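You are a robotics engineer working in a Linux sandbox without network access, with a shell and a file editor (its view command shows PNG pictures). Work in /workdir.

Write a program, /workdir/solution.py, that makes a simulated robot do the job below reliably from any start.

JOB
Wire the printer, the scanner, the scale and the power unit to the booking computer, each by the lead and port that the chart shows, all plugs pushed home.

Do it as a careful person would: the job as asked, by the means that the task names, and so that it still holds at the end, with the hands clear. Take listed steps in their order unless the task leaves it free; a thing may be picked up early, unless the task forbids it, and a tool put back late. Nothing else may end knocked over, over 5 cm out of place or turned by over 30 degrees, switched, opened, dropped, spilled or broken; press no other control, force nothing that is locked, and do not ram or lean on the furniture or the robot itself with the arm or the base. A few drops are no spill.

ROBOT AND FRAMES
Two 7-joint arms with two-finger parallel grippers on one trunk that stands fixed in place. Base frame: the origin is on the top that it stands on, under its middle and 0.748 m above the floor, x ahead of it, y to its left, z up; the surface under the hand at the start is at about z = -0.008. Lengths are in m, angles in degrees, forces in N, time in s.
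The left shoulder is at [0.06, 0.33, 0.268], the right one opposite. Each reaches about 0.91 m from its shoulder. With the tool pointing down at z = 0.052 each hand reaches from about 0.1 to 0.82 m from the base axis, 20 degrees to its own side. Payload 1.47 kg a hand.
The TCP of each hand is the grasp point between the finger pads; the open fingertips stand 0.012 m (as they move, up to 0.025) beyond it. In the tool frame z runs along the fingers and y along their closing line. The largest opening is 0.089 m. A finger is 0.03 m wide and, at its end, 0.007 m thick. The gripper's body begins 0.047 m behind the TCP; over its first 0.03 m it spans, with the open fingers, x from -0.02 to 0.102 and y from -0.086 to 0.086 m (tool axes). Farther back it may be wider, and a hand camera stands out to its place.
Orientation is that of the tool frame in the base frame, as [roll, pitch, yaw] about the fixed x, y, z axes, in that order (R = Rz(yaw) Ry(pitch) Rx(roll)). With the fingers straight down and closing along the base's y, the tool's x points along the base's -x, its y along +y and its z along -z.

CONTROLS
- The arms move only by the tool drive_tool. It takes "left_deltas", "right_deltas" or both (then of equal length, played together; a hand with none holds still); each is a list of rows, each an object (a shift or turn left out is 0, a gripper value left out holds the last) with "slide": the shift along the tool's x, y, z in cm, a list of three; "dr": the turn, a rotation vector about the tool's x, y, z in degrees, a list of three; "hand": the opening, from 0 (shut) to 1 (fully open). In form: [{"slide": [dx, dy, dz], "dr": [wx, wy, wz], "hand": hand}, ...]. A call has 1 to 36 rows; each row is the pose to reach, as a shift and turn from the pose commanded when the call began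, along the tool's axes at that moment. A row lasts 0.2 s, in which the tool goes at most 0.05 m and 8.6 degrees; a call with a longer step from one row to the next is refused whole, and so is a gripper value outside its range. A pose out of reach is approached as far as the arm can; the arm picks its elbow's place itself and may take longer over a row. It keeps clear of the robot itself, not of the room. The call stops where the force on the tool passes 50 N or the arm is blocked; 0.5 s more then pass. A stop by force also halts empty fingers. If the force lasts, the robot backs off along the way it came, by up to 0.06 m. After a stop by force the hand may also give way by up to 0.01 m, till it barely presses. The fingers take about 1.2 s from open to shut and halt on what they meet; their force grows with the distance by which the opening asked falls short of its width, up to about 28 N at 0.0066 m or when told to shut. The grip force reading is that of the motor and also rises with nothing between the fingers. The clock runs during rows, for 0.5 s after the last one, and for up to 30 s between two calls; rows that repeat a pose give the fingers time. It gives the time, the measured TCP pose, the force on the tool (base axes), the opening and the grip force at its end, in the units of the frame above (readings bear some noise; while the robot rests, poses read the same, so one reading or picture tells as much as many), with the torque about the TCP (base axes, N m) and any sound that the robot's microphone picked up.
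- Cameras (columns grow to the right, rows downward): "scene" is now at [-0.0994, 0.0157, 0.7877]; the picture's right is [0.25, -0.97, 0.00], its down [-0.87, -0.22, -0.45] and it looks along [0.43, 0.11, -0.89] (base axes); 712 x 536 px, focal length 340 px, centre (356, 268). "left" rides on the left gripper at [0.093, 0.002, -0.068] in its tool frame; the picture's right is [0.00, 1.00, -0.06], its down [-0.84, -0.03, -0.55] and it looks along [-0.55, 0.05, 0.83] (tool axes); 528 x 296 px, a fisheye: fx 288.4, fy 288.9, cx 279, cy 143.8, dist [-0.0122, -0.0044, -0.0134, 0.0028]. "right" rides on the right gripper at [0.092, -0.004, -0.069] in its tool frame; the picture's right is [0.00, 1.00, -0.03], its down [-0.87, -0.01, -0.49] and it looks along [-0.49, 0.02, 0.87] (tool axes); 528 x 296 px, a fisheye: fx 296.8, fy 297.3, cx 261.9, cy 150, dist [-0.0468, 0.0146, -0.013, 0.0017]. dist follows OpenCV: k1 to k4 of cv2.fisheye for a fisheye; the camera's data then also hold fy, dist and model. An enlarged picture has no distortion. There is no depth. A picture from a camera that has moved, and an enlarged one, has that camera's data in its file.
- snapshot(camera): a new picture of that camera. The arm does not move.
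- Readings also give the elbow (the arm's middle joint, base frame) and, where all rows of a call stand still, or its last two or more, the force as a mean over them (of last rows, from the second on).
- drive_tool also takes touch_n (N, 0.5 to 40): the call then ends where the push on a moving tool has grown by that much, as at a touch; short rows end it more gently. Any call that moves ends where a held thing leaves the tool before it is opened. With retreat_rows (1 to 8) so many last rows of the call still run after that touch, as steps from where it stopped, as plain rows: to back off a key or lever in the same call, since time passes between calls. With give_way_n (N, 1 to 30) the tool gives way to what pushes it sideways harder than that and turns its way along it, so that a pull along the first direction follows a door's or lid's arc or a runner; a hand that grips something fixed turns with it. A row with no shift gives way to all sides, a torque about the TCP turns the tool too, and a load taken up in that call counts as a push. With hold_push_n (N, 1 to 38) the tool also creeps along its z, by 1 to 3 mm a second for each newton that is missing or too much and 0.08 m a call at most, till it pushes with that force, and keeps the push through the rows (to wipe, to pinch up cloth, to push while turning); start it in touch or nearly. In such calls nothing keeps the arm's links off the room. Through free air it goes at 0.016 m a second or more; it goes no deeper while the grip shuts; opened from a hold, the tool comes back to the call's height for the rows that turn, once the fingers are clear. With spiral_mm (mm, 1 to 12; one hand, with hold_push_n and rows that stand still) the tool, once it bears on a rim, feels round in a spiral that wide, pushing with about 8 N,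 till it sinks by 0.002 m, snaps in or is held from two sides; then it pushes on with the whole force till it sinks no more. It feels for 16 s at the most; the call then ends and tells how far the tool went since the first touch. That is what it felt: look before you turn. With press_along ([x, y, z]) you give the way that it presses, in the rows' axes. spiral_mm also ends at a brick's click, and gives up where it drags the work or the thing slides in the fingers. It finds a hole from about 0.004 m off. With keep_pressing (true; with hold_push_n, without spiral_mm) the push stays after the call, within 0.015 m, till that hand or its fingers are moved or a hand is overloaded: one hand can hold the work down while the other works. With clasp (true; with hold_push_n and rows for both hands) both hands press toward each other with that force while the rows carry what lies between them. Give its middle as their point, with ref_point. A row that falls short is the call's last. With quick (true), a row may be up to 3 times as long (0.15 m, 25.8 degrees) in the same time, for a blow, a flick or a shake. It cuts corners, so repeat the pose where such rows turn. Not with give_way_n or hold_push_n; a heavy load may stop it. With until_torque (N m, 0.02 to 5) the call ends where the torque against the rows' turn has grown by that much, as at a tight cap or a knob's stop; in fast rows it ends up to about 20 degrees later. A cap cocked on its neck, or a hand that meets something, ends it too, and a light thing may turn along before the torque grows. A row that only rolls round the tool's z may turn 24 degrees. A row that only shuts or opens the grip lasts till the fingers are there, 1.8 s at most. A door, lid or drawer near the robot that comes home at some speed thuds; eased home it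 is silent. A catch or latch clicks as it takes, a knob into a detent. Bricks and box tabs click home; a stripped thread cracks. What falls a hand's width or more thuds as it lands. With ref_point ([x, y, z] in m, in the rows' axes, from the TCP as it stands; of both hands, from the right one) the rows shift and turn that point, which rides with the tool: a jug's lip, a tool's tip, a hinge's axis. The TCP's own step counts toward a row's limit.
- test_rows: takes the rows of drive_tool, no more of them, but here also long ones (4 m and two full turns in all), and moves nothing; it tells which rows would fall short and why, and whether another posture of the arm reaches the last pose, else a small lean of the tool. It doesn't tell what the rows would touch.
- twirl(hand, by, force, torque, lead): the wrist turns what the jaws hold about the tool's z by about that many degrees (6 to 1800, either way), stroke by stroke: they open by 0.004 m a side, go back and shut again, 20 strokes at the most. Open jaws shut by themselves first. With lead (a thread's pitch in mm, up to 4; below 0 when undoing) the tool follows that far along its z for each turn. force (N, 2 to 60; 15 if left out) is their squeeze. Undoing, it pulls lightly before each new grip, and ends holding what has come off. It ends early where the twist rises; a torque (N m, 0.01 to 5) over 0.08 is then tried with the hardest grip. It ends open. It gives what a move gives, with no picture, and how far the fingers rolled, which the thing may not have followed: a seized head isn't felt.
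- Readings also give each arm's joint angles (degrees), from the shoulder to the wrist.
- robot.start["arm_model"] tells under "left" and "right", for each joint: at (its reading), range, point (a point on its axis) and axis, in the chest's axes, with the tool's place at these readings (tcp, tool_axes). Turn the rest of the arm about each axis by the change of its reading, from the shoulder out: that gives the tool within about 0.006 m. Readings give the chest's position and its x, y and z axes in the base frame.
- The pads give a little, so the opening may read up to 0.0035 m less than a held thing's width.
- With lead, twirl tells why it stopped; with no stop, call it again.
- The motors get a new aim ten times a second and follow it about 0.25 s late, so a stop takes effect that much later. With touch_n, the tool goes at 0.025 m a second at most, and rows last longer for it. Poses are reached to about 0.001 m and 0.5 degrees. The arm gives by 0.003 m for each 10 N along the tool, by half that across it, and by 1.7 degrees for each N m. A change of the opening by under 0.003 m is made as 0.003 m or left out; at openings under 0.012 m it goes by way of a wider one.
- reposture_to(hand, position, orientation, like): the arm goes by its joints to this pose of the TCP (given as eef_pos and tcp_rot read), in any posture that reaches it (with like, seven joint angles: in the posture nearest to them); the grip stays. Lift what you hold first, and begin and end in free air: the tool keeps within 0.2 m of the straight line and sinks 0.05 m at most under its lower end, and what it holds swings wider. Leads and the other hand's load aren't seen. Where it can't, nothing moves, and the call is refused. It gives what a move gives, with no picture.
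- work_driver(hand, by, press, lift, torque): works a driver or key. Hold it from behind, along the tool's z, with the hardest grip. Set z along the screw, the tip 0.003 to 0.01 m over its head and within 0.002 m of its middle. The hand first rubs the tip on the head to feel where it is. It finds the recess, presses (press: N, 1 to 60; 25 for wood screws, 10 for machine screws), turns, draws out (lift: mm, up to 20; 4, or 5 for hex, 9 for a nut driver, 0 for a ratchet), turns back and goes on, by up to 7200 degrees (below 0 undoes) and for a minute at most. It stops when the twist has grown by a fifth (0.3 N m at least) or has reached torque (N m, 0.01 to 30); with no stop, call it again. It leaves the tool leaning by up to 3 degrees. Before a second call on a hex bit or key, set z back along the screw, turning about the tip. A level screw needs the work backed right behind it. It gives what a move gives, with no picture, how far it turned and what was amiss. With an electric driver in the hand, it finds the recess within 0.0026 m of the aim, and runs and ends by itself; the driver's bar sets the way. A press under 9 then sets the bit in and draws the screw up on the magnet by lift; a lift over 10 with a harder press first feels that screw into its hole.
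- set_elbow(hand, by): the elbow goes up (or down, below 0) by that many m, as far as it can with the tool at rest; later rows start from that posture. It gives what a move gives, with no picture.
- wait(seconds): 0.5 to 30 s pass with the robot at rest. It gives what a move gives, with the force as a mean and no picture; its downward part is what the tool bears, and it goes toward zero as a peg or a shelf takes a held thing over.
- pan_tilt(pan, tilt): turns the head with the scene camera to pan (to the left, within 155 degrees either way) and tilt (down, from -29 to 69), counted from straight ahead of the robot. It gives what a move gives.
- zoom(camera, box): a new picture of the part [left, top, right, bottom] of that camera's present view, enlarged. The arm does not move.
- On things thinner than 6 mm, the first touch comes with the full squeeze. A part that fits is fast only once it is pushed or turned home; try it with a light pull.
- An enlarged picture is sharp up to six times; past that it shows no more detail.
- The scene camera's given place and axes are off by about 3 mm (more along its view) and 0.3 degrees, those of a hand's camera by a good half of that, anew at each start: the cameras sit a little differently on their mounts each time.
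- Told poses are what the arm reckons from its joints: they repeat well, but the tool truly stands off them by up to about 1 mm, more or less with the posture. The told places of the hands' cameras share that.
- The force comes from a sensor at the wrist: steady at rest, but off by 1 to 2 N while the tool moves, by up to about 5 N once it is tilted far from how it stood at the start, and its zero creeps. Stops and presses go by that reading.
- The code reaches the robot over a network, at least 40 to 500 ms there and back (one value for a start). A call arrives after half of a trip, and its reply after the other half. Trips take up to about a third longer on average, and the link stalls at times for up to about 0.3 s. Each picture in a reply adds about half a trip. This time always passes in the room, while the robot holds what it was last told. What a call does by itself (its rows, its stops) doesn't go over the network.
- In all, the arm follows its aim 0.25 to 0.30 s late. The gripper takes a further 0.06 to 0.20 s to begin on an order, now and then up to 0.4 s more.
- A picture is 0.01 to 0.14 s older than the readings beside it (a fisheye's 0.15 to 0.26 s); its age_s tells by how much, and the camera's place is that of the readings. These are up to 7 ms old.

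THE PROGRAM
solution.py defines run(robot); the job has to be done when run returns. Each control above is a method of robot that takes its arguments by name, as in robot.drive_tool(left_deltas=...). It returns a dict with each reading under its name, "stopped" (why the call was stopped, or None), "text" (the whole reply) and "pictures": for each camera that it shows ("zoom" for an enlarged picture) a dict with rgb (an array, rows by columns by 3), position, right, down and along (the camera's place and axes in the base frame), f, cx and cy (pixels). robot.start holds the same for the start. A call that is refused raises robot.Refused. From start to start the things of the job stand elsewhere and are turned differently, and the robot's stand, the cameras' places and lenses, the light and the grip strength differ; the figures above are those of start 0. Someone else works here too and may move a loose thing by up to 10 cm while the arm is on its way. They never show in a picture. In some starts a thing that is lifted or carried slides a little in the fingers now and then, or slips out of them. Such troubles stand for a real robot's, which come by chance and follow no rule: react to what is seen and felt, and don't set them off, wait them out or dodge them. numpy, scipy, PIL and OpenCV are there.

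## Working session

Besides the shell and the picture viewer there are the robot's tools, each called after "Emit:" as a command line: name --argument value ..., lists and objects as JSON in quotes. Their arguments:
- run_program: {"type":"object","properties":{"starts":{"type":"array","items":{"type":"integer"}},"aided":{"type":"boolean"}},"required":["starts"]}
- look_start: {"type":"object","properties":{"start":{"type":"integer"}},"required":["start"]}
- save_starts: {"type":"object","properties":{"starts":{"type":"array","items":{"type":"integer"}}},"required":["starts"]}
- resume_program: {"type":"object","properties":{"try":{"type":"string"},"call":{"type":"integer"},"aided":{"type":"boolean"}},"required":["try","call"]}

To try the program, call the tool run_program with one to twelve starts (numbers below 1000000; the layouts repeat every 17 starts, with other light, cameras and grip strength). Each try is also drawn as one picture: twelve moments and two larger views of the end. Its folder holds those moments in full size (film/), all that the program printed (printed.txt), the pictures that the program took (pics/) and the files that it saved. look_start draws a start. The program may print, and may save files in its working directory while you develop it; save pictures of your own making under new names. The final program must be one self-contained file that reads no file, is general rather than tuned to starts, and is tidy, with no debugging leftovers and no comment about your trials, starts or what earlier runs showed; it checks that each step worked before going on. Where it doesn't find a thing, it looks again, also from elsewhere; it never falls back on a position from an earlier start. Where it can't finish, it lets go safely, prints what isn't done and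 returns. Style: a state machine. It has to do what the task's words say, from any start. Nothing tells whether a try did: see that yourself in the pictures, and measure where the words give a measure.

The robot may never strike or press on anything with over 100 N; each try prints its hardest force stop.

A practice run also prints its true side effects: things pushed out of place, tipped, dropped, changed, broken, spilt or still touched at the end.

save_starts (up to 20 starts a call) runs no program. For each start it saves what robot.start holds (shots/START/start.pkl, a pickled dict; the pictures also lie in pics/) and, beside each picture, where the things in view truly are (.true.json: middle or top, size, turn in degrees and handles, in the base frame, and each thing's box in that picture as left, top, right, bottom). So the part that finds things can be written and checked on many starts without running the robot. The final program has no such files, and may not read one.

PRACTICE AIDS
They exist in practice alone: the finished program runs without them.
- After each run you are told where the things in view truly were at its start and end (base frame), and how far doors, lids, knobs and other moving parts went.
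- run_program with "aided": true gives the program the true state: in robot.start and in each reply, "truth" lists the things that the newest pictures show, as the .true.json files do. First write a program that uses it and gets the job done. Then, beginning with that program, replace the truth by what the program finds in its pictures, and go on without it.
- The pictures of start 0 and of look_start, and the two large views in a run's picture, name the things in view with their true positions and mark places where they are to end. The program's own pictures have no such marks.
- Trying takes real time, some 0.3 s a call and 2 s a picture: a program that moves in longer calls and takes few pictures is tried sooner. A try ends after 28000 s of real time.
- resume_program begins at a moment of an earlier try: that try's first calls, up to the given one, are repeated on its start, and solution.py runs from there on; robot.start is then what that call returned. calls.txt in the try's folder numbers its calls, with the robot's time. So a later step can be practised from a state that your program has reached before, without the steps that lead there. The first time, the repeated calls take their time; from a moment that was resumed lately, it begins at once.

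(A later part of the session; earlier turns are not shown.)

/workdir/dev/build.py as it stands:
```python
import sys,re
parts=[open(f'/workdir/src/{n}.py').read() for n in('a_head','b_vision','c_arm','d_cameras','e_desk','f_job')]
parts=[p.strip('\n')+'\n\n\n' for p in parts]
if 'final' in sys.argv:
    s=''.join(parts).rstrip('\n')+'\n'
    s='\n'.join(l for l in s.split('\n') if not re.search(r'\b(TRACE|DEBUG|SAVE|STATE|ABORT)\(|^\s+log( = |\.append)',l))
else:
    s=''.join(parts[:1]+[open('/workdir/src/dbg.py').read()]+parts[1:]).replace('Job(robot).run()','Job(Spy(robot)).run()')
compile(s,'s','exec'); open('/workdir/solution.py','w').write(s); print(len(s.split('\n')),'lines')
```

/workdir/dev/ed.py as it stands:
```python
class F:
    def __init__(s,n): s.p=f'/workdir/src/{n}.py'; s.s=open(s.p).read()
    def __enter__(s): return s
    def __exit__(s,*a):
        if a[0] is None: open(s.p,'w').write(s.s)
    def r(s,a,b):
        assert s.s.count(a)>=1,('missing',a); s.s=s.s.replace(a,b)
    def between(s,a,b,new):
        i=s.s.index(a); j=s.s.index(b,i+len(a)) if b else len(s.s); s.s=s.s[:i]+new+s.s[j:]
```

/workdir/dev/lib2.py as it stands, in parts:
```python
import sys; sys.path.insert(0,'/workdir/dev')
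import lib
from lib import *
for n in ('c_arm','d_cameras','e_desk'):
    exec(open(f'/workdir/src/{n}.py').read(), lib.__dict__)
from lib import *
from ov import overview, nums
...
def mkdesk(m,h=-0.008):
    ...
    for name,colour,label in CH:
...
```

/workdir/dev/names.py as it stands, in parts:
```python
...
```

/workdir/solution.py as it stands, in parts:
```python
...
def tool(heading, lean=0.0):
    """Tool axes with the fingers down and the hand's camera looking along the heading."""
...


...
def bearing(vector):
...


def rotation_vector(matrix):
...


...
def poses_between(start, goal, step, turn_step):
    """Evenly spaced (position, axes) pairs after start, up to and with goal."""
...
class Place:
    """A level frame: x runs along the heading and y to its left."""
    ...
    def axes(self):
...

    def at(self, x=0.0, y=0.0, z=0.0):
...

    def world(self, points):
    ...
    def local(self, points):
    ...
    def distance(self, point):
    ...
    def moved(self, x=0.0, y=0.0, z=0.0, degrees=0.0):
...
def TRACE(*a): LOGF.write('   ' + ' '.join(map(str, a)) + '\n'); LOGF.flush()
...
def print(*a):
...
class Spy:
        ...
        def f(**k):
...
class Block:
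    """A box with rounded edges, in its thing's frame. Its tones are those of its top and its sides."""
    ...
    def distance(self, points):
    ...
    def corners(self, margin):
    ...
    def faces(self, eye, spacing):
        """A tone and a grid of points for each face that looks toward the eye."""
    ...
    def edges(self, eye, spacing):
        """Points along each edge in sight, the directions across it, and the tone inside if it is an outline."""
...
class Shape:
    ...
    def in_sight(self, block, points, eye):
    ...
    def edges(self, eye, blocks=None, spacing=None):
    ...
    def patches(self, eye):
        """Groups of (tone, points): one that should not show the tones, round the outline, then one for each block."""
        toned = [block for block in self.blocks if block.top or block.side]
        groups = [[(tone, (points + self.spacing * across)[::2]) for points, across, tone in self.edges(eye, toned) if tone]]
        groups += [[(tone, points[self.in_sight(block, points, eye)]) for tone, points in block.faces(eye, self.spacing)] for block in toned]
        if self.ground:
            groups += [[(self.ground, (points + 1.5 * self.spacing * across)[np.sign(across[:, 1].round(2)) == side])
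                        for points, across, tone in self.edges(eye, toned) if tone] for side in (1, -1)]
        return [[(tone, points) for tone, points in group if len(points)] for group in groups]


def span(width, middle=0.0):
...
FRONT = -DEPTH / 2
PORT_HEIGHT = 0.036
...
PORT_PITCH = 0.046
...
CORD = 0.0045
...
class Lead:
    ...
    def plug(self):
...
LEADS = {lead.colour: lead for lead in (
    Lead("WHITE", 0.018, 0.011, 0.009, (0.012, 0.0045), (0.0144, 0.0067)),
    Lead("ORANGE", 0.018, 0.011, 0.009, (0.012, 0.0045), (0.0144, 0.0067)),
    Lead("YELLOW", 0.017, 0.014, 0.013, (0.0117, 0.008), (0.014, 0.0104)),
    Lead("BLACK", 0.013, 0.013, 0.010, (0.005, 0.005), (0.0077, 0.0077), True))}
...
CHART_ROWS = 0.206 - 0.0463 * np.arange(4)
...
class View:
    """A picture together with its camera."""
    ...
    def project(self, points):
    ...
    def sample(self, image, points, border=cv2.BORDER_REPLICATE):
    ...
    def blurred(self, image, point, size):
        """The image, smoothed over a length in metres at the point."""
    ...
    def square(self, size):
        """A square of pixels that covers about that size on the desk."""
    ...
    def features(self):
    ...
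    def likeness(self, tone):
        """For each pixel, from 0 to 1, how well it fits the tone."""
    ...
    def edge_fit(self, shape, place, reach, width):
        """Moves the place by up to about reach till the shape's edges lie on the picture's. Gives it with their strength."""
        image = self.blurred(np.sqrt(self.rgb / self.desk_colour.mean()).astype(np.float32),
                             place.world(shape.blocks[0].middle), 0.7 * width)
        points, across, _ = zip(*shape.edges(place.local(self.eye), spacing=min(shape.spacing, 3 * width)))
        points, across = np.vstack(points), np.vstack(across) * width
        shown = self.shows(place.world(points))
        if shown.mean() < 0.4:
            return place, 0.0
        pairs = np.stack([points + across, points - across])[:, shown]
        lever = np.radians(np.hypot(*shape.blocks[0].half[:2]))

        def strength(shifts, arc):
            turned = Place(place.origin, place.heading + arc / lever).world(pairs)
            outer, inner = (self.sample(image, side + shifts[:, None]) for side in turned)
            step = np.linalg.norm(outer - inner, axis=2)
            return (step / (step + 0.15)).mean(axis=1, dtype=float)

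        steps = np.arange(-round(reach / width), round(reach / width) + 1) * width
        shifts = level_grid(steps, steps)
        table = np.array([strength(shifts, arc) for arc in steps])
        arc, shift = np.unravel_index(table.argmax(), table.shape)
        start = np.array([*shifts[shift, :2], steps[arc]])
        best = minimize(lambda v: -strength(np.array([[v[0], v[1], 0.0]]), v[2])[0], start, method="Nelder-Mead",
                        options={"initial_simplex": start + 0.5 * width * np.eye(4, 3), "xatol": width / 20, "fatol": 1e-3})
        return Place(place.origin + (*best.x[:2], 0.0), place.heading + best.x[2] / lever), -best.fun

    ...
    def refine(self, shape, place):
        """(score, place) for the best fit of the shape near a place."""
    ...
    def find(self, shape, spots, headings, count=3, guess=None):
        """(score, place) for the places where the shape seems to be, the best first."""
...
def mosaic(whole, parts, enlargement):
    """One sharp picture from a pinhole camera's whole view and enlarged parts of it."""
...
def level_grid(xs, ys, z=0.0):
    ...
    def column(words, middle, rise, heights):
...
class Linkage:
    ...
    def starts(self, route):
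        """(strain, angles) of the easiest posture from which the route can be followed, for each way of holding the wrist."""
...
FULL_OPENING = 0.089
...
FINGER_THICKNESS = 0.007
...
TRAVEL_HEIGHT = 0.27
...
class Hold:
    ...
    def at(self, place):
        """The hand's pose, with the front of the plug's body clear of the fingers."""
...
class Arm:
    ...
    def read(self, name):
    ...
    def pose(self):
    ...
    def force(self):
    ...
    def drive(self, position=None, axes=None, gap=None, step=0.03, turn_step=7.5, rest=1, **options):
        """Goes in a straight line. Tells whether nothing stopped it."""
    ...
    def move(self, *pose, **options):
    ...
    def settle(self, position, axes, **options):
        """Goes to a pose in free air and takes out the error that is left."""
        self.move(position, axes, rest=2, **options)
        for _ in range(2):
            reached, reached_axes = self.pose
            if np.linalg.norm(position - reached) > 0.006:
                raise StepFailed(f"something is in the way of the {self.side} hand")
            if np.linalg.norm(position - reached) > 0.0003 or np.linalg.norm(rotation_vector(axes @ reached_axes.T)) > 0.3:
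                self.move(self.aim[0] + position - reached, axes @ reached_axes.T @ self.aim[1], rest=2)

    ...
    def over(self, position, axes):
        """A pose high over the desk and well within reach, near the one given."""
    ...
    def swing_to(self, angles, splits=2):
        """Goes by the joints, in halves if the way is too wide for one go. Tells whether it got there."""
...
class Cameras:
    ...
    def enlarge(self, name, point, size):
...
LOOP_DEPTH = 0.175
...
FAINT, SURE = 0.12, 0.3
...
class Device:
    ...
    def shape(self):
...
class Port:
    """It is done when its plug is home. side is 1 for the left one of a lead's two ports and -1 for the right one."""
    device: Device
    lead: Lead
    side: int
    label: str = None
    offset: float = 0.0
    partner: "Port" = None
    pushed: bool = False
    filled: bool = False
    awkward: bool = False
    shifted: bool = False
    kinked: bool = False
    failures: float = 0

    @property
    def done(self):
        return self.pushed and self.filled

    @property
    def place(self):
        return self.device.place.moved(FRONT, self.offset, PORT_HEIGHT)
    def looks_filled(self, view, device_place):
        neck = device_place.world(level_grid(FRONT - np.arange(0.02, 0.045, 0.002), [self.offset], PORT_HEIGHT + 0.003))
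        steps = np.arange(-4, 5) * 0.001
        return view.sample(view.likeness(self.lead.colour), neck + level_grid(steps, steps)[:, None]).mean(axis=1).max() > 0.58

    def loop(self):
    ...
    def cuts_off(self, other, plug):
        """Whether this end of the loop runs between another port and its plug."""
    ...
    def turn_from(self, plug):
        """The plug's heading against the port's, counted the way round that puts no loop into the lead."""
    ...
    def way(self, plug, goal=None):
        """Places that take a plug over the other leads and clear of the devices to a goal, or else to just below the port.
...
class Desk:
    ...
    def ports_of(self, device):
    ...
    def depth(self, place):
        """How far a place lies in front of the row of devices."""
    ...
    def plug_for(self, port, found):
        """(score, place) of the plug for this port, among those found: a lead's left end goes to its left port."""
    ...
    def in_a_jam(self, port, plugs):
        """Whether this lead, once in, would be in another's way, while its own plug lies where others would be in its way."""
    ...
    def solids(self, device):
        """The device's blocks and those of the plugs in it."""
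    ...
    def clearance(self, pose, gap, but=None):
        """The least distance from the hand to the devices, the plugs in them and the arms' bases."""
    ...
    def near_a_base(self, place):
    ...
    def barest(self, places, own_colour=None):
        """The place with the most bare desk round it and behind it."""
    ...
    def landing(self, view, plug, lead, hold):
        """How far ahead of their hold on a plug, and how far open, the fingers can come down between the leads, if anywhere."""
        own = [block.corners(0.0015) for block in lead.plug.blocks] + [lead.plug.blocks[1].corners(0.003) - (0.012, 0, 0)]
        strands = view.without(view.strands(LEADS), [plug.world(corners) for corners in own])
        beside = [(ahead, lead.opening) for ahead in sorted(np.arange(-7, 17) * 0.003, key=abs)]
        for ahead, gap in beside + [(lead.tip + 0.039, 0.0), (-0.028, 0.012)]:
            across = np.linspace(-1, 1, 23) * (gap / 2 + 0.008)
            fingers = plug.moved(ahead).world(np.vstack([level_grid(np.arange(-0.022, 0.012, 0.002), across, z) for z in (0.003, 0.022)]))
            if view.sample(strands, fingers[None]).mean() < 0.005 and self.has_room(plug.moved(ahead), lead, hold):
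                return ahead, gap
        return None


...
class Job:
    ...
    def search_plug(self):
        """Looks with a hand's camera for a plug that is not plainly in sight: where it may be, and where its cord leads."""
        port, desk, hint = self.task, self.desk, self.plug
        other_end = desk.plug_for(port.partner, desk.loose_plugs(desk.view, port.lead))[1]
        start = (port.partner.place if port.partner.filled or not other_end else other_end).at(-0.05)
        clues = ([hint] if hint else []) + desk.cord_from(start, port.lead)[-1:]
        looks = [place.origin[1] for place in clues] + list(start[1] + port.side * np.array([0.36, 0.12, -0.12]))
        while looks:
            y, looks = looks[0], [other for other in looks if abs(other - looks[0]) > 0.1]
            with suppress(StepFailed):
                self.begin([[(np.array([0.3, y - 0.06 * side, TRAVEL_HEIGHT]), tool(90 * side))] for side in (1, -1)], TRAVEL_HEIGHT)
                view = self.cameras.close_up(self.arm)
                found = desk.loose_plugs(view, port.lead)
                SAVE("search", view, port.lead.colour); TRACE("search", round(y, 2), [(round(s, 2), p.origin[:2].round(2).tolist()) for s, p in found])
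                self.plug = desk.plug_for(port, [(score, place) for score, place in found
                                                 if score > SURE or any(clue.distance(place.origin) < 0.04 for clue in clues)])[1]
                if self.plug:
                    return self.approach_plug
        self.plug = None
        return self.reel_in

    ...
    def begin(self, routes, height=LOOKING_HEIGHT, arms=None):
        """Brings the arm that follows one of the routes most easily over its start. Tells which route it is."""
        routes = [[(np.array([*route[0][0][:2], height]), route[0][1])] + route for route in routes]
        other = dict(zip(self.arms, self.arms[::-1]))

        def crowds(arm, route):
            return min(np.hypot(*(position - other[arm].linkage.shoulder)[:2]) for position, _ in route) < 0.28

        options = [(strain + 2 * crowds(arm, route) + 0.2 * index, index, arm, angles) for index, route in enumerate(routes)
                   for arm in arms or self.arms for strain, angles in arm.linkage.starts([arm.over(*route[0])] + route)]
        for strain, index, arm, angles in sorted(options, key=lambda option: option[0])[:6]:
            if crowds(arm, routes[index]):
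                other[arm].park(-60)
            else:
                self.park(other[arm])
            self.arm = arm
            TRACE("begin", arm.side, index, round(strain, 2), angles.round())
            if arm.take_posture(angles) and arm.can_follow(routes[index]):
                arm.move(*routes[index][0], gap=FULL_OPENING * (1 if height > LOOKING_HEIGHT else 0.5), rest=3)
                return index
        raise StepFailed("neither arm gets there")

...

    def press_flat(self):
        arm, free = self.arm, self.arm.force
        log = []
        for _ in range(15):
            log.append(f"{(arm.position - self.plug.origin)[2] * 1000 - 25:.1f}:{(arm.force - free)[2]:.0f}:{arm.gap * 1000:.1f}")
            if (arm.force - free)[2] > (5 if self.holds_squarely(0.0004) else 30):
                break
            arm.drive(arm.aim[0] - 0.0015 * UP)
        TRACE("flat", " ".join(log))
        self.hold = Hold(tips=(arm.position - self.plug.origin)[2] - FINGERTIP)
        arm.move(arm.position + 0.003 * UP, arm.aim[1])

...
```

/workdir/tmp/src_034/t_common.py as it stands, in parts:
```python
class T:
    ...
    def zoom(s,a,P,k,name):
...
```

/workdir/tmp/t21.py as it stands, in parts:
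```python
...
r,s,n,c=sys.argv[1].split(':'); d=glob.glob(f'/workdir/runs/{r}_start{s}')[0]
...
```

```bash
cd /workdir && cat > tmp/e1.py <<'EOF'
import sys; sys.path.insert(0,'dev')
from ed import F
with F('e_desk') as f:
    f.r('''        return self.depth(place) > 0.085 and not self.near_a_base(place)
''','''        """Whether a place is well clear of the devices, the trunk and the arms' bases."""
        return self.depth(place) > 0.085 and place.origin[0] > 0.12 and not self.near_a_base(place)
''')
    f.r('(self.seen, 0.002)','(self.seen, 0.003)')
with F('c_arm') as f:
    f.r('step=0.0025, touch_n=4','step=0.0018, touch_n=4')
EOF
python tmp/e1.py && python tmp/t21.py 040:1000:334:w 0.19 0.37 108 | cut -c1-100 | tail -12; python dev/build.py final && awk 'length>120' solution.py | wc -l; awk 'length>130 {print FILENAME":"FNR": "length}' solution.py | wc -l;  awk 'length>120 {print FNR": "$0}' solution.py
```

```text
PORT YELLOW SCALE False True 
[('WHITE', np.False_, 0.0), ('WHITE', np.False_, 0.092), ('ORANGE', np.False_, 0.0), ('ORANGE', np.F
[ 0.187  0.149 -0.007] [-0.025 -0.29   0.   ]
[ 0.178  0.131 -0.007] [ 0.087 -0.297  0.   ]
[ 0.169  0.116 -0.007] [ 0.064 -0.319  0.   ]
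[ 0.16   0.104 -0.007] [ 0.107 -0.321  0.   ]
[ 0.145  0.089 -0.007] [ 0.126 -0.332  0.   ]
[ 0.133  0.071 -0.007] [ 0.178 -0.33   0.   ]
[ 0.121  0.05  -0.007] [ 0.132 -0.199  0.   ]
[ 0.115  0.035 -0.007] [ 0.185 -0.37   0.   ]
[ 0.109  0.014 -0.007] [ 0.153 -0.408  0.   ]
334 {'COMPUTER': (array([ 0.466,  0.025, -0.007]), np.float64(2.4)), 'SCALE': (array([ 0.477, -0.2  
1776 lines
74
17
152:         spreads = [np.linspace(-1, 1, max(int(half / spacing), 4)) * max(half - 0.7 * spacing, 0.7 * half) for half in self.half]
197:         groups = [[(tone, (points + self.spacing * across)[::2]) for points, across, tone in self.edges(eye, toned) if tone]]
198:         groups += [[(tone, points[self.in_sight(block, points, eye)]) for tone, points in block.faces(eye, self.spacing)] for block in toned]
297:     tones = np.c_[pixels.mean(axis=1) / 0.2, (pixels[:, 0] - pixels[:, 1]) / 0.035, (pixels[:, 2] - pixels[:, 1]) / 0.035]
341:         across, upward = np.meshgrid(np.arange(pitch - width, width, 2 * pitch) / 2, np.arange(height - pitch, -height, -2 * pitch) / 2)
342:         return self.sample(self.blurred(self.rgb, middle, 0.4 * pitch), middle + across[..., None] * right + upward[..., None] * up)
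361:         contrast = cv2.GaussianBlur(np.abs(light - cv2.GaussianBlur(light, (0, 0), 0.002 * self.scale)), (0, 0), 0.0025 * self.scale)
362:         return {"light": light, "red": red, "blue": blue, "tint": np.hypot(red - desk[0] + desk[1], blue - desk[2] + desk[1]),
389:         """Moves the place by up to about reach till the shape's edges lie on the picture's. Gives it with their strength."""
412:                         options={"initial_simplex": start + 0.5 * width * np.eye(4, 3), "xatol": width / 20, "fatol": 1e-3})
449:         """The likeliest place for a wide thing, if any. The edges decide how far to the side it is, and in doubt the guess."""
462:     rgb = cv2.resize(whole["rgb"], None, fx=enlargement, fy=enlargement, interpolation=cv2.INTER_CUBIC).astype(np.float32)
467:         rows, columns = (np.minimum(np.minimum(np.arange(n), np.arange(n)[::-1]) / 25, 1) for n in part["rgb"].shape[:2])
488:         model = cv2.GaussianBlur(cv2.resize(printed, None, fx=scale * stretch, fy=scale, interpolation=cv2.INTER_AREA), (0, 0), 1.0)
508:         patches = [view.flatten(place.origin + middle * right + (row + rise) * up, right, up, 0.15, 0.055, 0.001) for row in CHART_ROWS]
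511:     return list(zip(column(list(DEVICES)[1:], -0.133, 0.002, range(11, 20)), column(list(LEADS), 0.0, 0.012, range(12, 17)),
590:                 first, second, third = bearing(frame[:, 2]), np.degrees(np.arccos(frame[2, 2])), bearing(frame[2] * (-1, 1, 1))
626:         """(strain, angles) of the easiest posture from which the route can be followed, for each way of holding the wrist."""
651:         side = gap / 2 + np.interp(above_tips, (0.0, 0.044, 0.058, 0.072, 0.1), (FINGER_THICKNESS, 0.018, 0.032, 0.038, 0.044))
744:             if np.linalg.norm(position - reached) > 0.0003 or np.linalg.norm(rotation_vector(axes @ reached_axes.T)) > 0.3:
757:         poses = [pose for start, goal in zip([self.aim] + route, route) for pose in poses_between(start, goal, 1.0, 45.0)]
784:             return splits > 0 and self.swing_to((present + angles) / 2, splits - 1) and self.swing_to(angles, splits - 1)
817:         return self.robot.zoom(camera=name, box=[int(edge) for edge in np.r_[middle - half, middle + half]])["pictures"]["zoom"]
821:         points = [(0.62, self.middle - 0.08, 0.13)] * with_chart + [(0.36, self.middle + y, 0.0) for y in (0.32, -0.44, -0.04)]
823:         view = View(mosaic(whole.picture, [self.enlarge("scene", whole.project(np.array(point)), size) for point in points], 3))
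876:     """It is done when it stands against the rail, which takes the push of the plugs. seen is where the head saw it then."""
921:         return view.sample(view.likeness(self.lead.colour), neck + level_grid(steps, steps)[:, None]).mean(axis=1).max() > 0.58
926:         return (here + there + np.cos(angles) * (here - there)) / 2 - np.sin(angles) * LOOP_DEPTH * self.place.axes[:, 0]
945:         """Places that take a plug over the other leads and clear of the devices to a goal, or else to just below the port.
951:         start, end = (*port.local(plug.origin), self.turn_from(plug)), (*port.local(goal.origin), goal.heading - port.heading)
984:         """Finds the devices and their plugs in a new overview. One that has moved and still lacks a plug is seated anew."""
988:             score, place = view.refine(device.shape, guess.moved(z=self.height - guess.origin[2])) if guess else (0, None)
1035:         tops = tops[cv2.erode(view.likeness(lead.colour), view.square(width))[row.astype(int), column.astype(int)] > 0.3]
1055:         """From 0 to 1, how plainly the cord goes on past a plug's tip, as where a cord and its shadow only look like a plug."""
1062:             return port.side * self.row.axes[:, 1] @ (item[1].at(0.1) - (port.place.origin + port.partner.place.origin) / 2)
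1070:         """Places along the lead's cord, in their order from a point near one of its ends, as far as the head can follow it."""
1085:         """How much of a lead shows from its plug on, before it passes under something. Black has to be darker than shadows."""
1090:             light, near = self.view.sample(self.view.features["light"], grid), np.linalg.norm(grid - plug.origin, axis=2)
1105:         fingers = place.world(level_grid(np.arange(-0.02, 0.019, 0.002), np.linspace(-1, 1, 25) * (gap / 2 + 0.004), CORD / 2))
1106:         return all(self.view.sample(self.view.likeness(colour), fingers[None]).mean() < (0.12 if colour == "BLACK" else 0.03)
1110:         """Whether a plug that is brought back from this place would hook a lead from the other side that is already in."""
1111:         return any(other.filled and other.partner.filled and other.label and other.side != port.side and other.cuts_off(port, place)
1115:         """Whether this lead, once in, would be in another's way, while its own plug lies where others would be in its way."""
1134:         return cost + 4.0 * self.depth(plug) + pinned + crowded + (min(harm, 2.5) if self.in_a_jam(port, plugs) else harm)
1140:         return device.shape.blocks + [Block((FRONT - 0.045, FRONT), span(port.lead.width, port.offset), span(0.012, PORT_HEIGHT), 0.0, None)
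1146:         near = [device for device in self.devices.values() if device is not but and device.place.distance(pose[0]) < 0.3]
1147:         distances = [block.distance(device.place.local(points)).min() for device in near for block in self.solids(device)]
1154:         """The holds on a plug for which there is room. Near a device the hand tilts away, as far as the plug's height allows."""
1158:             tilted = (Hold(degrees, np.degrees(np.arcsin(sine)), spread * abs(sine)) for sine in most * np.array([0.6, -0.6, 0.8, -0.8, 1, -1]))
1177:         """A bare place for a plug before its port, out of the other leads' way and turned as an evenly bent cord turns it."""
1182:                   for depth in np.arange(0.1, 0.25 if port.label else 0.16, 0.015) for aside in np.arange(-0.045, 0.1, 0.015)]
1184:         return self.barest([place for place, rating in zip(places, ratings) if rating == min(ratings)], port.lead.colour)
1189:         bends = [anchor.moved(degrees=port.side * degrees).at(0.27) for degrees in (122, 110, 135)] * bool(port.partner.filled)
1194:         """(piece of the cord, shift) for pulls that draw a plug out to about where that piece lies, without stretching the lead."""
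1199:             length = sum(one.distance(other.origin) for one, other in zip(rest, rest[1:])) if port.partner.filled else np.inf
1210:         """How far ahead of their hold on a plug, and how far open, the fingers can come down between the leads, if anywhere."""
1211:         own = [block.corners(0.0015) for block in lead.plug.blocks] + [lead.plug.blocks[1].corners(0.003) - (0.012, 0, 0)]
1216:             fingers = plug.moved(ahead).world(np.vstack([level_grid(np.arange(-0.022, 0.012, 0.002), across, z) for z in (0.003, 0.022)]))
1326:         turns = [degrees for degrees in turns if desk.clearance(route(degrees)[-1], FULL_OPENING, device) > 0.0] or turns
1346:         middle = (PORT_PITCH / 2 if device is desk.computer else 0.029) * any(port.filled and not port.offset for port in desk.ports_of(device))
1359:         place = Place(device.place.origin, bearing(points[2] - points[1]) - 90 if device is desk.computer else desk.row.heading)
1374:             patches = [view.flatten(place.at(FRONT, y, 0.053), -place.axes[:, 1], UP, 0.06, 0.02, 0.0004) for y in offsets]
1386:         """Looks with a hand's camera for a plug that is not plainly in sight: where it may be, and where its cord leads."""
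1395:                 self.begin([[(np.array([0.3, y - 0.06 * side, TRAVEL_HEIGHT]), tool(90 * side))] for side in (1, -1)], TRAVEL_HEIGHT)
1399:                                                  if score > SURE or any(clue.distance(place.origin) < 0.04 for clue in clues)])[1]
1422:         goals = [rest.moved(degrees=share * (port.turn_from(self.plug) - port.turn_from(rest))) for share in (0.0, 0.5, 1.0)]
1428:             goal, hold = options[self.begin([[hold.at(place) for place in port.way(self.plug, goal)] for goal, hold in options])]
1515:         """Pushes a plug that sits in its port but was not heard to snap in. The fingers take it by the neck, behind its body."""
1580:         found = view.find(device.shape, guess.world(level_grid(steps, steps)), guess.heading + np.arange(-24, 25, 12), guess=guess)
1623:         options = [(strain + 2 * crowds(arm, route) + 0.2 * index, index, arm, angles) for index, route in enumerate(routes)
1654:             arm.drive(arm.aim[0] + front.axes @ (np.interp(-force[0], (20, 32, 33), (0.003, 0.0015, 0)), *0.0002 * force[1:]), step=0.0015)
1693:         """A bent cord may roll its plug onto an edge or a side. Held high up and pressed on the desk, it turns in the fingers."""
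1748:             moving = arm.drive(arm.aim[0] + mouth.axes @ (0.0015, 0.0003 * force[1], 0.0002 * force[2]), straighten @ arm.aim[1], rest=2)
1763:         """Opens the fingers and lifts them off. Above the cords they open wider, so that a springy lead does not stay between them."""
```

```bash
cd /workdir && cp -r src tmp/src_040 && cat > tmp/e1.py <<'EOF'
import sys; sys.path.insert(0,'dev')
from ed import F
with F('b_vision') as f:
    f.r('''        spreads = [np.linspace(-1, 1, max(int(half / spacing), 4)) * max(half - 0.7 * spacing, 0.7 * half) for half in self.half]
''','''        spreads = [np.linspace(-1, 1, max(int(half / spacing), 4)) * max(half - 0.7 * spacing, 0.7 * half)
                   for half in self.half]
''')
    f.r('''        groups = [[(tone, (points + self.spacing * across)[::2]) for points, across, tone in self.edges(eye, toned) if tone]]
        groups += [[(tone, points[self.in_sight(block, points, eye)]) for tone, points in block.faces(eye, self.spacing)] for block in toned]
''','''        outline = [(points, across, tone) for points, across, tone in self.edges(eye, toned) if tone]
        groups = [[(tone, (points + self.spacing * across)[::2]) for points, across, tone in outline]]
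        groups += [[(tone, points[self.in_sight(block, points, eye)])
                    for tone, points in block.faces(eye, self.spacing)] for block in toned]
''')
    f.r('''for points, across, tone in self.edges(eye, toned) if tone] for side in (1, -1)]''','''for points, across, _ in outline] for side in (1, -1)]''')
    f.r('''np.c_[pixels.mean(axis=1) / 0.2, (pixels[:, 0] - pixels[:, 1]) / 0.035, (pixels[:, 2] - pixels[:, 1]) / 0.035]''',
        '''np.c_[pixels.mean(axis=1) / 0.2, (pixels[:, ::2] - pixels[:, 1:2]) / 0.035]''')
    f.r('''        across, upward = np.meshgrid(np.arange(pitch - width, width, 2 * pitch) / 2, np.arange(height - pitch, -height, -2 * pitch) / 2)
        return self.sample(self.blurred(self.rgb, middle, 0.4 * pitch), middle + across[..., None] * right + upward[..., None] * up)
''','''        across, upward = np.meshgrid(np.arange(pitch - width, width, 2 * pitch) / 2,
                                     np.arange(height - pitch, -height, -2 * pitch) / 2)
        points = middle + across[..., None] * right + upward[..., None] * up
        return self.sample(self.blurred(self.rgb, middle, 0.4 * pitch), points)
''')
    f.r('''        contrast = cv2.GaussianBlur(np.abs(light - cv2.GaussianBlur(light, (0, 0), 0.002 * self.scale)), (0, 0), 0.0025 * self.scale)
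        return {"light": light, "red": red, "blue": blue, "tint": np.hypot(red - desk[0] + desk[1], blue - desk[2] + desk[1]),
''','''        detail = light - cv2.GaussianBlur(light, (0, 0), 0.002 * self.scale)
        contrast = cv2.GaussianBlur(np.abs(detail), (0, 0), 0.0025 * self.scale)
        return {"light": light, "red": red, "blue": blue,
                "tint": np.hypot(red - desk[0] + desk[1], blue - desk[2] + desk[1]),
''')
    f.r('''"""Moves the place by up to about reach till the shape's edges lie on the picture's. Gives it with their strength."""''',
        '''"""The place within about reach at which the shape's edges lie on the picture's, and their strength."""''')
    f.r('''        best = minimize(lambda v: -strength(np.array([[v[0], v[1], 0.0]]), v[2])[0], start, method="Nelder-Mead",
                        options={"initial_simplex": start + 0.5 * width * np.eye(4, 3), "xatol": width / 20, "fatol": 1e-3})
''','''        options = {"initial_simplex": start + 0.5 * width * np.eye(4, 3), "xatol": width / 20, "fatol": 1e-3}
        best = minimize(lambda change: -strength(np.array([[*change[:2], 0.0]]), change[2])[0], start,
                        method="Nelder-Mead", options=options)
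''')
    f.r('''"""The likeliest place for a wide thing, if any. The edges decide how far to the side it is, and in doubt the guess."""''',
        '''"""The likeliest place for a wide thing, if any. Its edges fix it to the sides; in doubt the guess wins."""''')
    f.r('''    rgb = cv2.resize(whole["rgb"], None, fx=enlargement, fy=enlargement, interpolation=cv2.INTER_CUBIC).astype(np.float32)
''','''    rgb = np.float32(cv2.resize(whole["rgb"], None, fx=enlargement, fy=enlargement, interpolation=cv2.INTER_CUBIC))
''')
    f.r('''np.arange(n)[::-1]) / 25, 1) for n in part["rgb"].shape[:2])''','''np.arange(n)[::-1]) / 25, 1)
                         for n in part["rgb"].shape[:2])''')
    f.r('''        model = cv2.GaussianBlur(cv2.resize(printed, None, fx=scale * stretch, fy=scale, interpolation=cv2.INTER_AREA), (0, 0), 1.0)
''','''        model = cv2.resize(printed, None, fx=scale * stretch, fy=scale, interpolation=cv2.INTER_AREA)
        model = cv2.GaussianBlur(model, (0, 0), 1.0)
''')
    f.r('''0.15, 0.055, 0.001) for row in CHART_ROWS]''','''0.15, 0.055, 0.001)
                   for row in CHART_ROWS]''')
    f.r('''range(11, 20)), column(list(LEADS)''','''range(11, 20)),
                    column(list(LEADS)''')
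with F('c_arm') as f:
    f.r('''                first, second, third = bearing(frame[:, 2]), np.degrees(np.arccos(frame[2, 2])), bearing(frame[2] * (-1, 1, 1))
''','''                first, second = bearing(frame[:, 2]), np.degrees(np.arccos(frame[2, 2]))
                third = bearing(frame[2] * (-1, 1, 1))
''')
    f.r('''"""(strain, angles) of the easiest posture from which the route can be followed, for each way of holding the wrist."""''',
        '''"""(strain, angles) of the easiest posture in which to start the route, for each way of holding the wrist."""''')
    f.r('''        side = gap / 2 + np.interp(above_tips, (0.0, 0.044, 0.058, 0.072, 0.1), (FINGER_THICKNESS, 0.018, 0.032, 0.038, 0.044))
''','''        side = gap / 2 + np.interp(above_tips, (0.0, 0.044, 0.058, 0.072, 0.1),
                                   (FINGER_THICKNESS, 0.018, 0.032, 0.038, 0.044))
''')
    f.r('''            reached, reached_axes = self.pose
            if np.linalg.norm(position - reached) > 0.006:
''','''            shift, twist = position - self.position, axes @ self.pose[1].T
            if np.linalg.norm(shift) > 0.006:
''')
    f.r('''            if np.linalg.norm(position - reached) > 0.0003 or np.linalg.norm(rotation_vector(axes @ reached_axes.T)) > 0.3:
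                self.move(self.aim[0] + position - reached, axes @ reached_axes.T @ self.aim[1], rest=2)
''','''            if np.linalg.norm(shift) > 0.0003 or np.linalg.norm(rotation_vector(twist)) > 0.3:
                self.move(self.aim[0] + shift, twist @ self.aim[1], rest=2)
''')
    f.r('''        poses = [pose for start, goal in zip([self.aim] + route, route) for pose in poses_between(start, goal, 1.0, 45.0)]
''','''        poses = [pose for leg in zip([self.aim] + route, route) for pose in poses_between(*leg, 1.0, 45.0)]
''')
    f.r('''            return splits > 0 and self.swing_to((present + angles) / 2, splits - 1) and self.swing_to(angles, splits - 1)
''','''            return splits > 0 and all(self.swing_to(stop, splits - 1) for stop in ((present + angles) / 2, angles))
''')
with F('d_cameras') as f:
    f.r('''        return self.robot.zoom(camera=name, box=[int(edge) for edge in np.r_[middle - half, middle + half]])["pictures"]["zoom"]

    def overview(self, with_chart=False):
''','''        box = [int(edge) for edge in np.r_[middle - half, middle + half]]
        return self.robot.zoom(camera=name, box=box)["pictures"]["zoom"]

    def overview(self, with_chart=False):
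        """The head's view of the desk, sharpened by enlarged parts and with its whites set right."""
''')
    f.r('''        points = [(0.62, self.middle - 0.08, 0.13)] * with_chart + [(0.36, self.middle + y, 0.0) for y in (0.32, -0.44, -0.04)]
''','''        points = [(0.62, self.middle - 0.08, 0.13)] if with_chart else []
        points += [(0.36, self.middle + y, 0.0) for y in (0.32, -0.44, -0.04)]
''')
    f.r('''        view = View(mosaic(whole.picture, [self.enlarge("scene", whole.project(np.array(point)), size) for point in points], 3))
''','''        parts = [self.enlarge("scene", whole.project(np.array(point)), size) for point in points]
        view = View(mosaic(whole.picture, parts, 3))
''')
with F('e_desk') as f:
    f.r('''    """It is done when it stands against the rail, which takes the push of the plugs. seen is where the head saw it then."""
    name: str
    place: Place = None
    seen: Place = None
''','''    """It is done when it stands against the rail, which takes the push of the plugs."""
    name: str
    place: Place = None
    seen: Place = None       # where the head saw it once it was done
''')
    f.r('''    """It is done when its plug is home. side is 1 for the left one of a lead's two ports and -1 for the right one."""
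    device: Device
    lead: Lead
    side: int
    label: str = None
    offset: float = 0.0
    partner: "Port" = None
    pushed: bool = False
    filled: bool = False
    awkward: bool = False
    shifted: bool = False
    kinked: bool = False
''','''    """It is done when its plug is home."""
    device: Device
    lead: Lead
    side: int                # 1 for the left one of a lead's two ports, -1 for the right one
    label: str = None        # only the computer's ports have one
    offset: float = 0.0      # from the device's middle to the left
    partner: "Port" = None   # the port at the lead's other end
    pushed: bool = False     # its plug was heard or felt to go home
    filled: bool = False     # the head sees its plug in it
    awkward: bool = False    # the last try at taking its plug failed
    shifted: bool = False    # its plug has been laid aside before
    kinked: bool = False     # the cord has rolled its plug over
''')
    f.r('''        neck = device_place.world(level_grid(FRONT - np.arange(0.02, 0.045, 0.002), [self.offset], PORT_HEIGHT + 0.003))
        steps = np.arange(-4, 5) * 0.001
        return view.sample(view.likeness(self.lead.colour), neck + level_grid(steps, steps)[:, None]).mean(axis=1).max() > 0.58
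''','''        neck = level_grid(FRONT - np.arange(0.02, 0.045, 0.002), [self.offset], PORT_HEIGHT + 0.003)
        steps = np.arange(-4, 5) * 0.001
        necks = device_place.world(neck) + level_grid(steps, steps)[:, None]
        return view.sample(view.likeness(self.lead.colour), necks).mean(axis=1).max() > 0.58
''')
    f.r('''        return (here + there + np.cos(angles) * (here - there)) / 2 - np.sin(angles) * LOOP_DEPTH * self.place.axes[:, 0]
''','''        chord = (here + there + np.cos(angles) * (here - there)) / 2
        return chord - np.sin(angles) * LOOP_DEPTH * self.place.axes[:, 0]
''')
    f.r('''Places that take a plug over the other leads and clear of the devices to a goal, or else to just below the port.''',
        '''Places that take a plug over the leads and clear of the devices to a goal, or else to just below the port.''')
    f.r('''        start, end = (*port.local(plug.origin), self.turn_from(plug)), (*port.local(goal.origin), goal.heading - port.heading)
''','''        start = (*port.local(plug.origin), self.turn_from(plug))
        end = (*port.local(goal.origin), goal.heading - port.heading)
''')
    f.r('''One that has moved and still lacks a plug is seated anew.''','''One that moved and lacks a plug is seated anew.''')
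    f.r('''            score, place = view.refine(device.shape, guess.moved(z=self.height - guess.origin[2])) if guess else (0, None)
''','''            score, place = 0.0, None
            if guess:
                score, place = view.refine(device.shape, guess.moved(z=self.height - guess.origin[2]))
''')
    f.r('''        tops = tops[cv2.erode(view.likeness(lead.colour), view.square(width))[row.astype(int), column.astype(int)] > 0.3]
''','''        wide = cv2.erode(view.likeness(lead.colour), view.square(width))
        tops = tops[wide[row.astype(int), column.astype(int)] > 0.3]
''')
    f.r('''"""From 0 to 1, how plainly the cord goes on past a plug's tip, as where a cord and its shadow only look like a plug."""''',
        '''"""From 0 to 1, how plainly the cord goes on past a plug's tip, as where it only looks like a plug."""''')
    f.r('''            return port.side * self.row.axes[:, 1] @ (item[1].at(0.1) - (port.place.origin + port.partner.place.origin) / 2)
''','''            halfway = (port.place.origin + port.partner.place.origin) / 2
            return port.side * self.row.axes[:, 1] @ (item[1].at(0.1) - halfway)
''')
    f.r('''"""Places along the lead's cord, in their order from a point near one of its ends, as far as the head can follow it."""''',
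        '''"""Places along the lead's cord, in order from a point near one end, as far as the head can follow it."""''')
    f.r('''"""How much of a lead shows from its plug on, before it passes under something. Black has to be darker than shadows."""''',
        '''"""How much of a lead shows from its plug on, before it passes under something.

        A black one has to be darker than the shadows.
        """''')
    f.r('''            light, near = self.view.sample(self.view.features["light"], grid), np.linalg.norm(grid - plug.origin, axis=2)
            mask = mask & (near < 0.04) | (light < 0.65 * np.percentile(light[near < 0.04], 3))
''','''            light = self.view.sample(self.view.features["light"], grid)
            near = np.linalg.norm(grid - plug.origin, axis=2) < 0.04
            mask = mask & near | (light < 0.65 * np.percentile(light[near], 3))
''')
    f.r('''        fingers = place.world(level_grid(np.arange(-0.02, 0.019, 0.002), np.linspace(-1, 1, 25) * (gap / 2 + 0.004), CORD / 2))
        return all(self.view.sample(self.view.likeness(colour), fingers[None]).mean() < (0.12 if colour == "BLACK" else 0.03)
                   for colour in LEADS if colour != lead.colour)
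''','''        across = np.linspace(-1, 1, 25) * (gap / 2 + 0.004)
        fingers = place.world(level_grid(np.arange(-0.02, 0.019, 0.002), across, CORD / 2))[None]
        return all(self.view.sample(self.view.likeness(colour), fingers).mean() < (0.12 if colour == "BLACK" else 0.03)
                   for colour in LEADS if colour != lead.colour)
''')
    f.r('''        """Whether a plug that is brought back from this place would hook a lead from the other side that is already in."""
        return any(other.filled and other.partner.filled and other.label and other.side != port.side and other.cuts_off(port, place)
''','''        """Whether a plug brought back from this place would hook a lead from the other side that is already in."""
        return any(other.filled and other.partner.filled and other.side != port.side and other.cuts_off(port, place)
''')
    f.r('''"""Whether this lead, once in, would be in another's way, while its own plug lies where others would be in its way."""''',
        '''"""Whether this lead, once in, would be in another plug's way, and other leads in its own plug's way."""''')
    f.r('''        return cost + 4.0 * self.depth(plug) + pinned + crowded + (min(harm, 2.5) if self.in_a_jam(port, plugs) else harm)
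''','''        elif self.in_a_jam(port, plugs):
            harm = min(harm, 2.5)
        return cost + 4.0 * self.depth(plug) + pinned + crowded + harm
''')
    f.r('''        return device.shape.blocks + [Block((FRONT - 0.045, FRONT), span(port.lead.width, port.offset), span(0.012, PORT_HEIGHT), 0.0, None)
                                      for port in self.ports_of(device) if port.filled]
''','''        plugs = [Block((FRONT - 0.045, FRONT), span(port.lead.width, port.offset), span(0.012, PORT_HEIGHT), 0.0, None)
                 for port in self.ports_of(device) if port.filled]
        return device.shape.blocks + plugs
''')
    f.r('''        near = [device for device in self.devices.values() if device is not but and device.place.distance(pose[0]) < 0.3]
        distances = [block.distance(device.place.local(points)).min() for device in near for block in self.solids(device)]
''','''        near = [device for device in self.devices.values() if device.place.distance(pose[0]) < 0.3]
        distances = [block.distance(device.place.local(points)).min()
                     for device in near if device is not but for block in self.solids(device)]
''')
    f.r('''"""The holds on a plug for which there is room. Near a device the hand tilts away, as far as the plug's height allows."""''',
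        '''"""The holds on a plug for which there is room. Near a device the hand tilts away, as the plug allows."""''')
    f.r('''spread * abs(sine)) for sine in most''','''spread * abs(sine))
                      for sine in most''')
    f.r('''"""A bare place for a plug before its port, out of the other leads' way and turned as an evenly bent cord turns it."""''',
        '''"""A bare place for a plug before its port, out of the other leads' way and with its cord evenly bent."""''')
    f.r('''0.015) for aside in np.arange(-0.045, 0.1, 0.015)]''','''0.015)
                  for aside in np.arange(-0.045, 0.1, 0.015)]''')
    f.r('''        return self.barest([place for place, rating in zip(places, ratings) if rating == min(ratings)], port.lead.colour)
''','''        places = [place for place, rating in zip(places, ratings) if rating == min(ratings)]
        return self.barest(places, port.lead.colour)
''')
    f.r('''for degrees in (122, 110, 135)] * bool(port.partner.filled)
        places = [Place(bend, port.place.heading + port.side * 230).moved(0.05) for bend in bends + [plug.at(-0.05)]]
''','''for degrees in (122, 110, 135)]
        bends = (bends if port.partner.filled else []) + [plug.at(-0.05)]
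        places = [Place(bend, port.place.heading + port.side * 230).moved(0.05) for bend in bends]
''')
    f.r('''"""(piece of the cord, shift) for pulls that draw a plug out to about where that piece lies, without stretching the lead."""''',
        '''"""(piece of the cord, shift) for pulls that draw a plug to about that piece and leave the lead slack."""''')
    f.r('''            length = sum(one.distance(other.origin) for one, other in zip(rest, rest[1:])) if port.partner.filled else np.inf
''','''            length = sum(one.distance(other.origin) for one, other in zip(rest, rest[1:]))
            length = length if port.partner.filled else np.inf
''')
    f.r('''        """How far ahead of their hold on a plug, and how far open, the fingers can come down between the leads, if anywhere."""
        own = [block.corners(0.0015) for block in lead.plug.blocks] + [lead.plug.blocks[1].corners(0.003) - (0.012, 0, 0)]
''','''        """How far ahead of their hold, and how far open, the fingers can come down between the leads, if anywhere."""
        own = [block.corners(0.0015) for block in lead.plug.blocks]
        own.append(lead.plug.blocks[1].corners(0.003) - (0.012, 0, 0))
''')
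    f.r('''            across = np.linspace(-1, 1, 23) * (gap / 2 + 0.008)
            fingers = plug.moved(ahead).world(np.vstack([level_grid(np.arange(-0.022, 0.012, 0.002), across, z) for z in (0.003, 0.022)]))
''','''            along, across = np.arange(-0.022, 0.012, 0.002), np.linspace(-1, 1, 23) * (gap / 2 + 0.008)
            fingers = plug.moved(ahead).world(np.vstack([level_grid(along, across, z) for z in (0.003, 0.022)]))
''')
with F('f_job') as f:
    f.r('''        turns = [degrees for degrees in turns if desk.clearance(route(degrees)[-1], FULL_OPENING, device) > 0.0] or turns
''','''        roomy = [degrees for degrees in turns if desk.clearance(route(degrees)[-1], FULL_OPENING, device) > 0.0]
        turns = roomy or turns
''')
    f.r('''        middle = (PORT_PITCH / 2 if device is desk.computer else 0.029) * any(port.filled and not port.offset for port in desk.ports_of(device))
        offsets = [middle] + [-1.5 * PORT_PITCH, 1.5 * PORT_PITCH] * (device is desk.computer)
''','''        offsets = [0.0, -1.5 * PORT_PITCH, 1.5 * PORT_PITCH] if device is desk.computer else [0.0]
        if any(port.filled and not port.offset for port in desk.ports_of(device)):
            offsets[0] = PORT_PITCH / 2 if device is desk.computer else 0.029
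''')
    f.r('''        place = Place(device.place.origin, bearing(points[2] - points[1]) - 90 if device is desk.computer else desk.row.heading)
''','''        heading = bearing(points[2] - points[1]) - 90 if device is desk.computer else desk.row.heading
        place = Place(device.place.origin, heading)
''')
    f.r('''0.06, 0.02, 0.0004) for y in offsets]''','''0.06, 0.02, 0.0004)
                       for y in offsets]''')
    f.r('''"""Looks with a hand's camera for a plug that is not plainly in sight: where it may be, and where its cord leads."""''',
        '''"""Looks with a hand's camera for a plug that the head misses: where it may be, and where its cord leads."""''')
    f.r('''                self.begin([[(np.array([0.3, y - 0.06 * side, TRAVEL_HEIGHT]), tool(90 * side))] for side in (1, -1)], TRAVEL_HEIGHT)
''','''                poses = [(np.array([0.3, y - 0.06 * side, TRAVEL_HEIGHT]), tool(90 * side)) for side in (1, -1)]
                self.begin([[pose] for pose in poses], TRAVEL_HEIGHT)
''')
    f.r('''                self.plug = desk.plug_for(port, [(score, place) for score, place in found
                                                 if score > SURE or any(clue.distance(place.origin) < 0.04 for clue in clues)])[1]
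''','''                likely = [(score, place) for score, place in found
                          if score > SURE or any(clue.distance(place.origin) < 0.04 for clue in clues)]
                _, self.plug = desk.plug_for(port, likely)
''')
    f.r('''        goals = [rest.moved(degrees=share * (port.turn_from(self.plug) - port.turn_from(rest))) for share in (0.0, 0.5, 1.0)]
''','''        turned = port.turn_from(self.plug) - port.turn_from(rest)
        goals = [rest.moved(degrees=share * turned) for share in (0.0, 0.5, 1.0)]
''')
    f.r('''        try:
            goal, hold = options[self.begin([[hold.at(place) for place in port.way(self.plug, goal)] for goal, hold in options])]
''','''        routes = [[hold.at(place) for place in port.way(self.plug, goal)] for goal, hold in options]
        try:
            goal, hold = options[self.begin(routes)]
''')
    f.r('''"""Pushes a plug that sits in its port but was not heard to snap in. The fingers take it by the neck, behind its body."""''',
        '''"""Pushes a plug that sits in its port but was not heard to snap in. The fingers take it by the neck."""''')
    f.r('''        found = view.find(device.shape, guess.world(level_grid(steps, steps)), guess.heading + np.arange(-24, 25, 12), guess=guess)
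''','''        spots, headings = guess.world(level_grid(steps, steps)), guess.heading + np.arange(-24, 25, 12)
        found = view.find(device.shape, spots, headings, guess=guess)
''')
    f.r('''        options = [(strain + 2 * crowds(arm, route) + 0.2 * index, index, arm, angles) for index, route in enumerate(routes)
                   for arm in arms or self.arms for strain, angles in arm.linkage.starts([arm.over(*route[0])] + route)]
        for strain, index, arm, angles in sorted''','''        options = [(strain + 2 * crowds(arm, route) + 0.2 * index, index, arm, angles)
                   for index, route in enumerate(routes) for arm in arms or self.arms
                   for strain, angles in arm.linkage.starts([arm.over(*route[0])] + route)]
        for _, index, arm, angles in sorted''')
    f.r('TRACE("begin", arm.side, index, round(strain, 2)','TRACE("begin", arm.side, index, round(_, 2)')
    f.r('''            arm.drive(arm.aim[0] + front.axes @ (np.interp(-force[0], (20, 32, 33), (0.003, 0.0015, 0)), *0.0002 * force[1:]), step=0.0015)
''','''            advance = np.interp(-force[0], (20, 32, 33), (0.003, 0.0015, 0))
            arm.drive(arm.aim[0] + front.axes @ (advance, *0.0002 * force[1:]), step=0.0015)
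''')
    f.r('''"""A bent cord may roll its plug onto an edge or a side. Held high up and pressed on the desk, it turns in the fingers."""''',
        '''"""A bent cord may roll its plug onto an edge. Held high up and pressed down, it turns in the fingers."""''')
    f.r('''    def press_flat(self):
''','''    def press_flat(self):
        """Presses the held plug on the desk till it lies flat."""
''')
    f.r('''            moving = arm.drive(arm.aim[0] + mouth.axes @ (0.0015, 0.0003 * force[1], 0.0002 * force[2]), straighten @ arm.aim[1], rest=2)
''','''            shift = mouth.axes @ (0.0015, 0.0003 * force[1], 0.0002 * force[2])
            moving = arm.drive(arm.aim[0] + shift, straighten @ arm.aim[1], rest=2)
''')
    f.r('''"""Opens the fingers and lifts them off. Above the cords they open wider, so that a springy lead does not stay between them."""''',
        '''"""Opens the fingers and lifts them off. Above the cords they open wider, to let a springy lead out."""''')
EOF
python tmp/e1.py && python dev/build.py final && python dev/names.py; awk 'length>120 {print FNR": "$0}' solution.py; grep -n "TRACE\|log\b\|PUSHLOG\|SAVE" solution.py | grep -v "np.log"; python -m pyflakes solution.py 2>&1 | head
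```

```text
1829 lines
undefined set()
unused set()
no attr set()
python3.13: No module named pyflakes
```

```bash
cd /workdir && cat > dev/locals.py <<'EOF'
import ast
t=ast.parse(open('/workdir/solution.py').read())
for f in ast.walk(t):
    if isinstance(f,ast.FunctionDef):
        st={n.id for n in ast.walk(f) if isinstance(n,ast.Name) and isinstance(n.ctx,ast.Store)}|{a.arg for a in f.args.args}
        ld={n.id for n in ast.walk(f) if isinstance(n,ast.Name) and isinstance(n.ctx,ast.Load)}
        if st-ld-{'_'}: print(f.name,st-ld-{'_'})
attrs={n.attr for n in ast.walk(t) if isinstance(n,ast.Attribute) and isinstance(n.ctx,ast.Load)}|{n.id for n in ast.walk(t) if isinstance(n,ast.Name) and isinstance(n.ctx,ast.Load)}
print([f.name for f in ast.walk(t) if isinstance(f,ast.FunctionDef) and f.name not in attrs and not f.name.startswith('__')])
print({n.attr for n in ast.walk(t) if isinstance(n,ast.Attribute) and isinstance(n.ctx,ast.Store)}-attrs)
EOF
python dev/locals.py; python tmp/t21.py 040:1000:334:w 0.19 0.37 108 | cut -c1-100 | sed -n 3,5p; python tmp/t9.py 040:1000:832 | tail -5 | cut -c1-300; grep -A1 "^831\|^83[0-6] t.* choose" runs/040_start1000/log.txt | head -4; cp solution.py tmp/final_a.py
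```

```text
in_a_jam {'self'}
[]
set()
[ 0.187  0.149 -0.007] [-0.025 -0.29   0.   ]
[ 0.178  0.131 -0.007] [ 0.087 -0.297  0.   ]
[ 0.169  0.116 -0.007] [ 0.064 -0.319  0.   ]
PORT YELLOW SCALE False True PORT WHITE PRINTER False True PORT BLACK POWER UNIT False True 1000 832 WC:12.3/0.54/h1 OS:2.1/0.44/h0C OC:19.7/0.07/h6J YC:12.6/0.20/h4J BC:16.5/0.11/h3J
```

```bash
cd /workdir && cat > tmp/e1.py <<'EOF'
import sys; sys.path.insert(0,'dev')
from ed import F
with F('e_desk') as f:
    f.r('''    def in_a_jam(self, port, plugs):
        """Whether this lead, once in, would be in another plug's way, and other leads in its own plug's way."""
        return (not port.shifted and sum(port.harm(*item) for item in plugs.items()) > 2.5
                and sum(other.harm(port, plugs[port]) for other in plugs) > 2)

''','')
    f.r('''    def turn_from(self, plug):
''','''    def in_a_jam(self, plugs):
        """Whether this lead, once in, would be in another plug's way, and other leads in its own plug's way."""
        return (not self.shifted and sum(self.harm(*item) for item in plugs.items()) > 2.5
                and sum(other.harm(self, plugs[self]) for other in plugs) > 2)

    def turn_from(self, plug):
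''')
    f.r('self.in_a_jam(port, plugs)','port.in_a_jam(plugs)')
with F('f_job') as f:
    f.r('desk.in_a_jam(self.task, plugs)','self.task.in_a_jam(plugs)')
EOF
python tmp/e1.py && grep -o "desk.in_a_jam([a-z, ]*)" tmp/t9.py; sed -i 's/desk.in_a_jam(p, *plugs)/p.in_a_jam(plugs)/' tmp/t9.py; python dev/build.py final && python dev/names.py && python dev/locals.py && python tmp/t9.py 040:1000:832 | cut -c90-300; cp solution.py tmp/final_a.py; python -c "print([(s,s%17) for s in range(3001,3019)])"
```

```text
desk.in_a_jam(p,plugs)
1829 lines
undefined set()
unused set()
no attr set()
[]
set()
ue 1000 832 WC:12.3/0.54/h1 OS:2.1/0.44/h0C OC:19.7/0.07/h6J YC:12.6/0.20/h4J BC:16.5/0.11/h3J
[(3001, 9), (3002, 10), (3003, 11), (3004, 12), (3005, 13), (3006, 14), (3007, 15), (3008, 16), (3009, 0), (3010, 1), (3011, 2), (3012, 3), (3013, 4), (3014, 5), (3015, 6), (3016, 7), (3017, 8), (3018, 9)]
```

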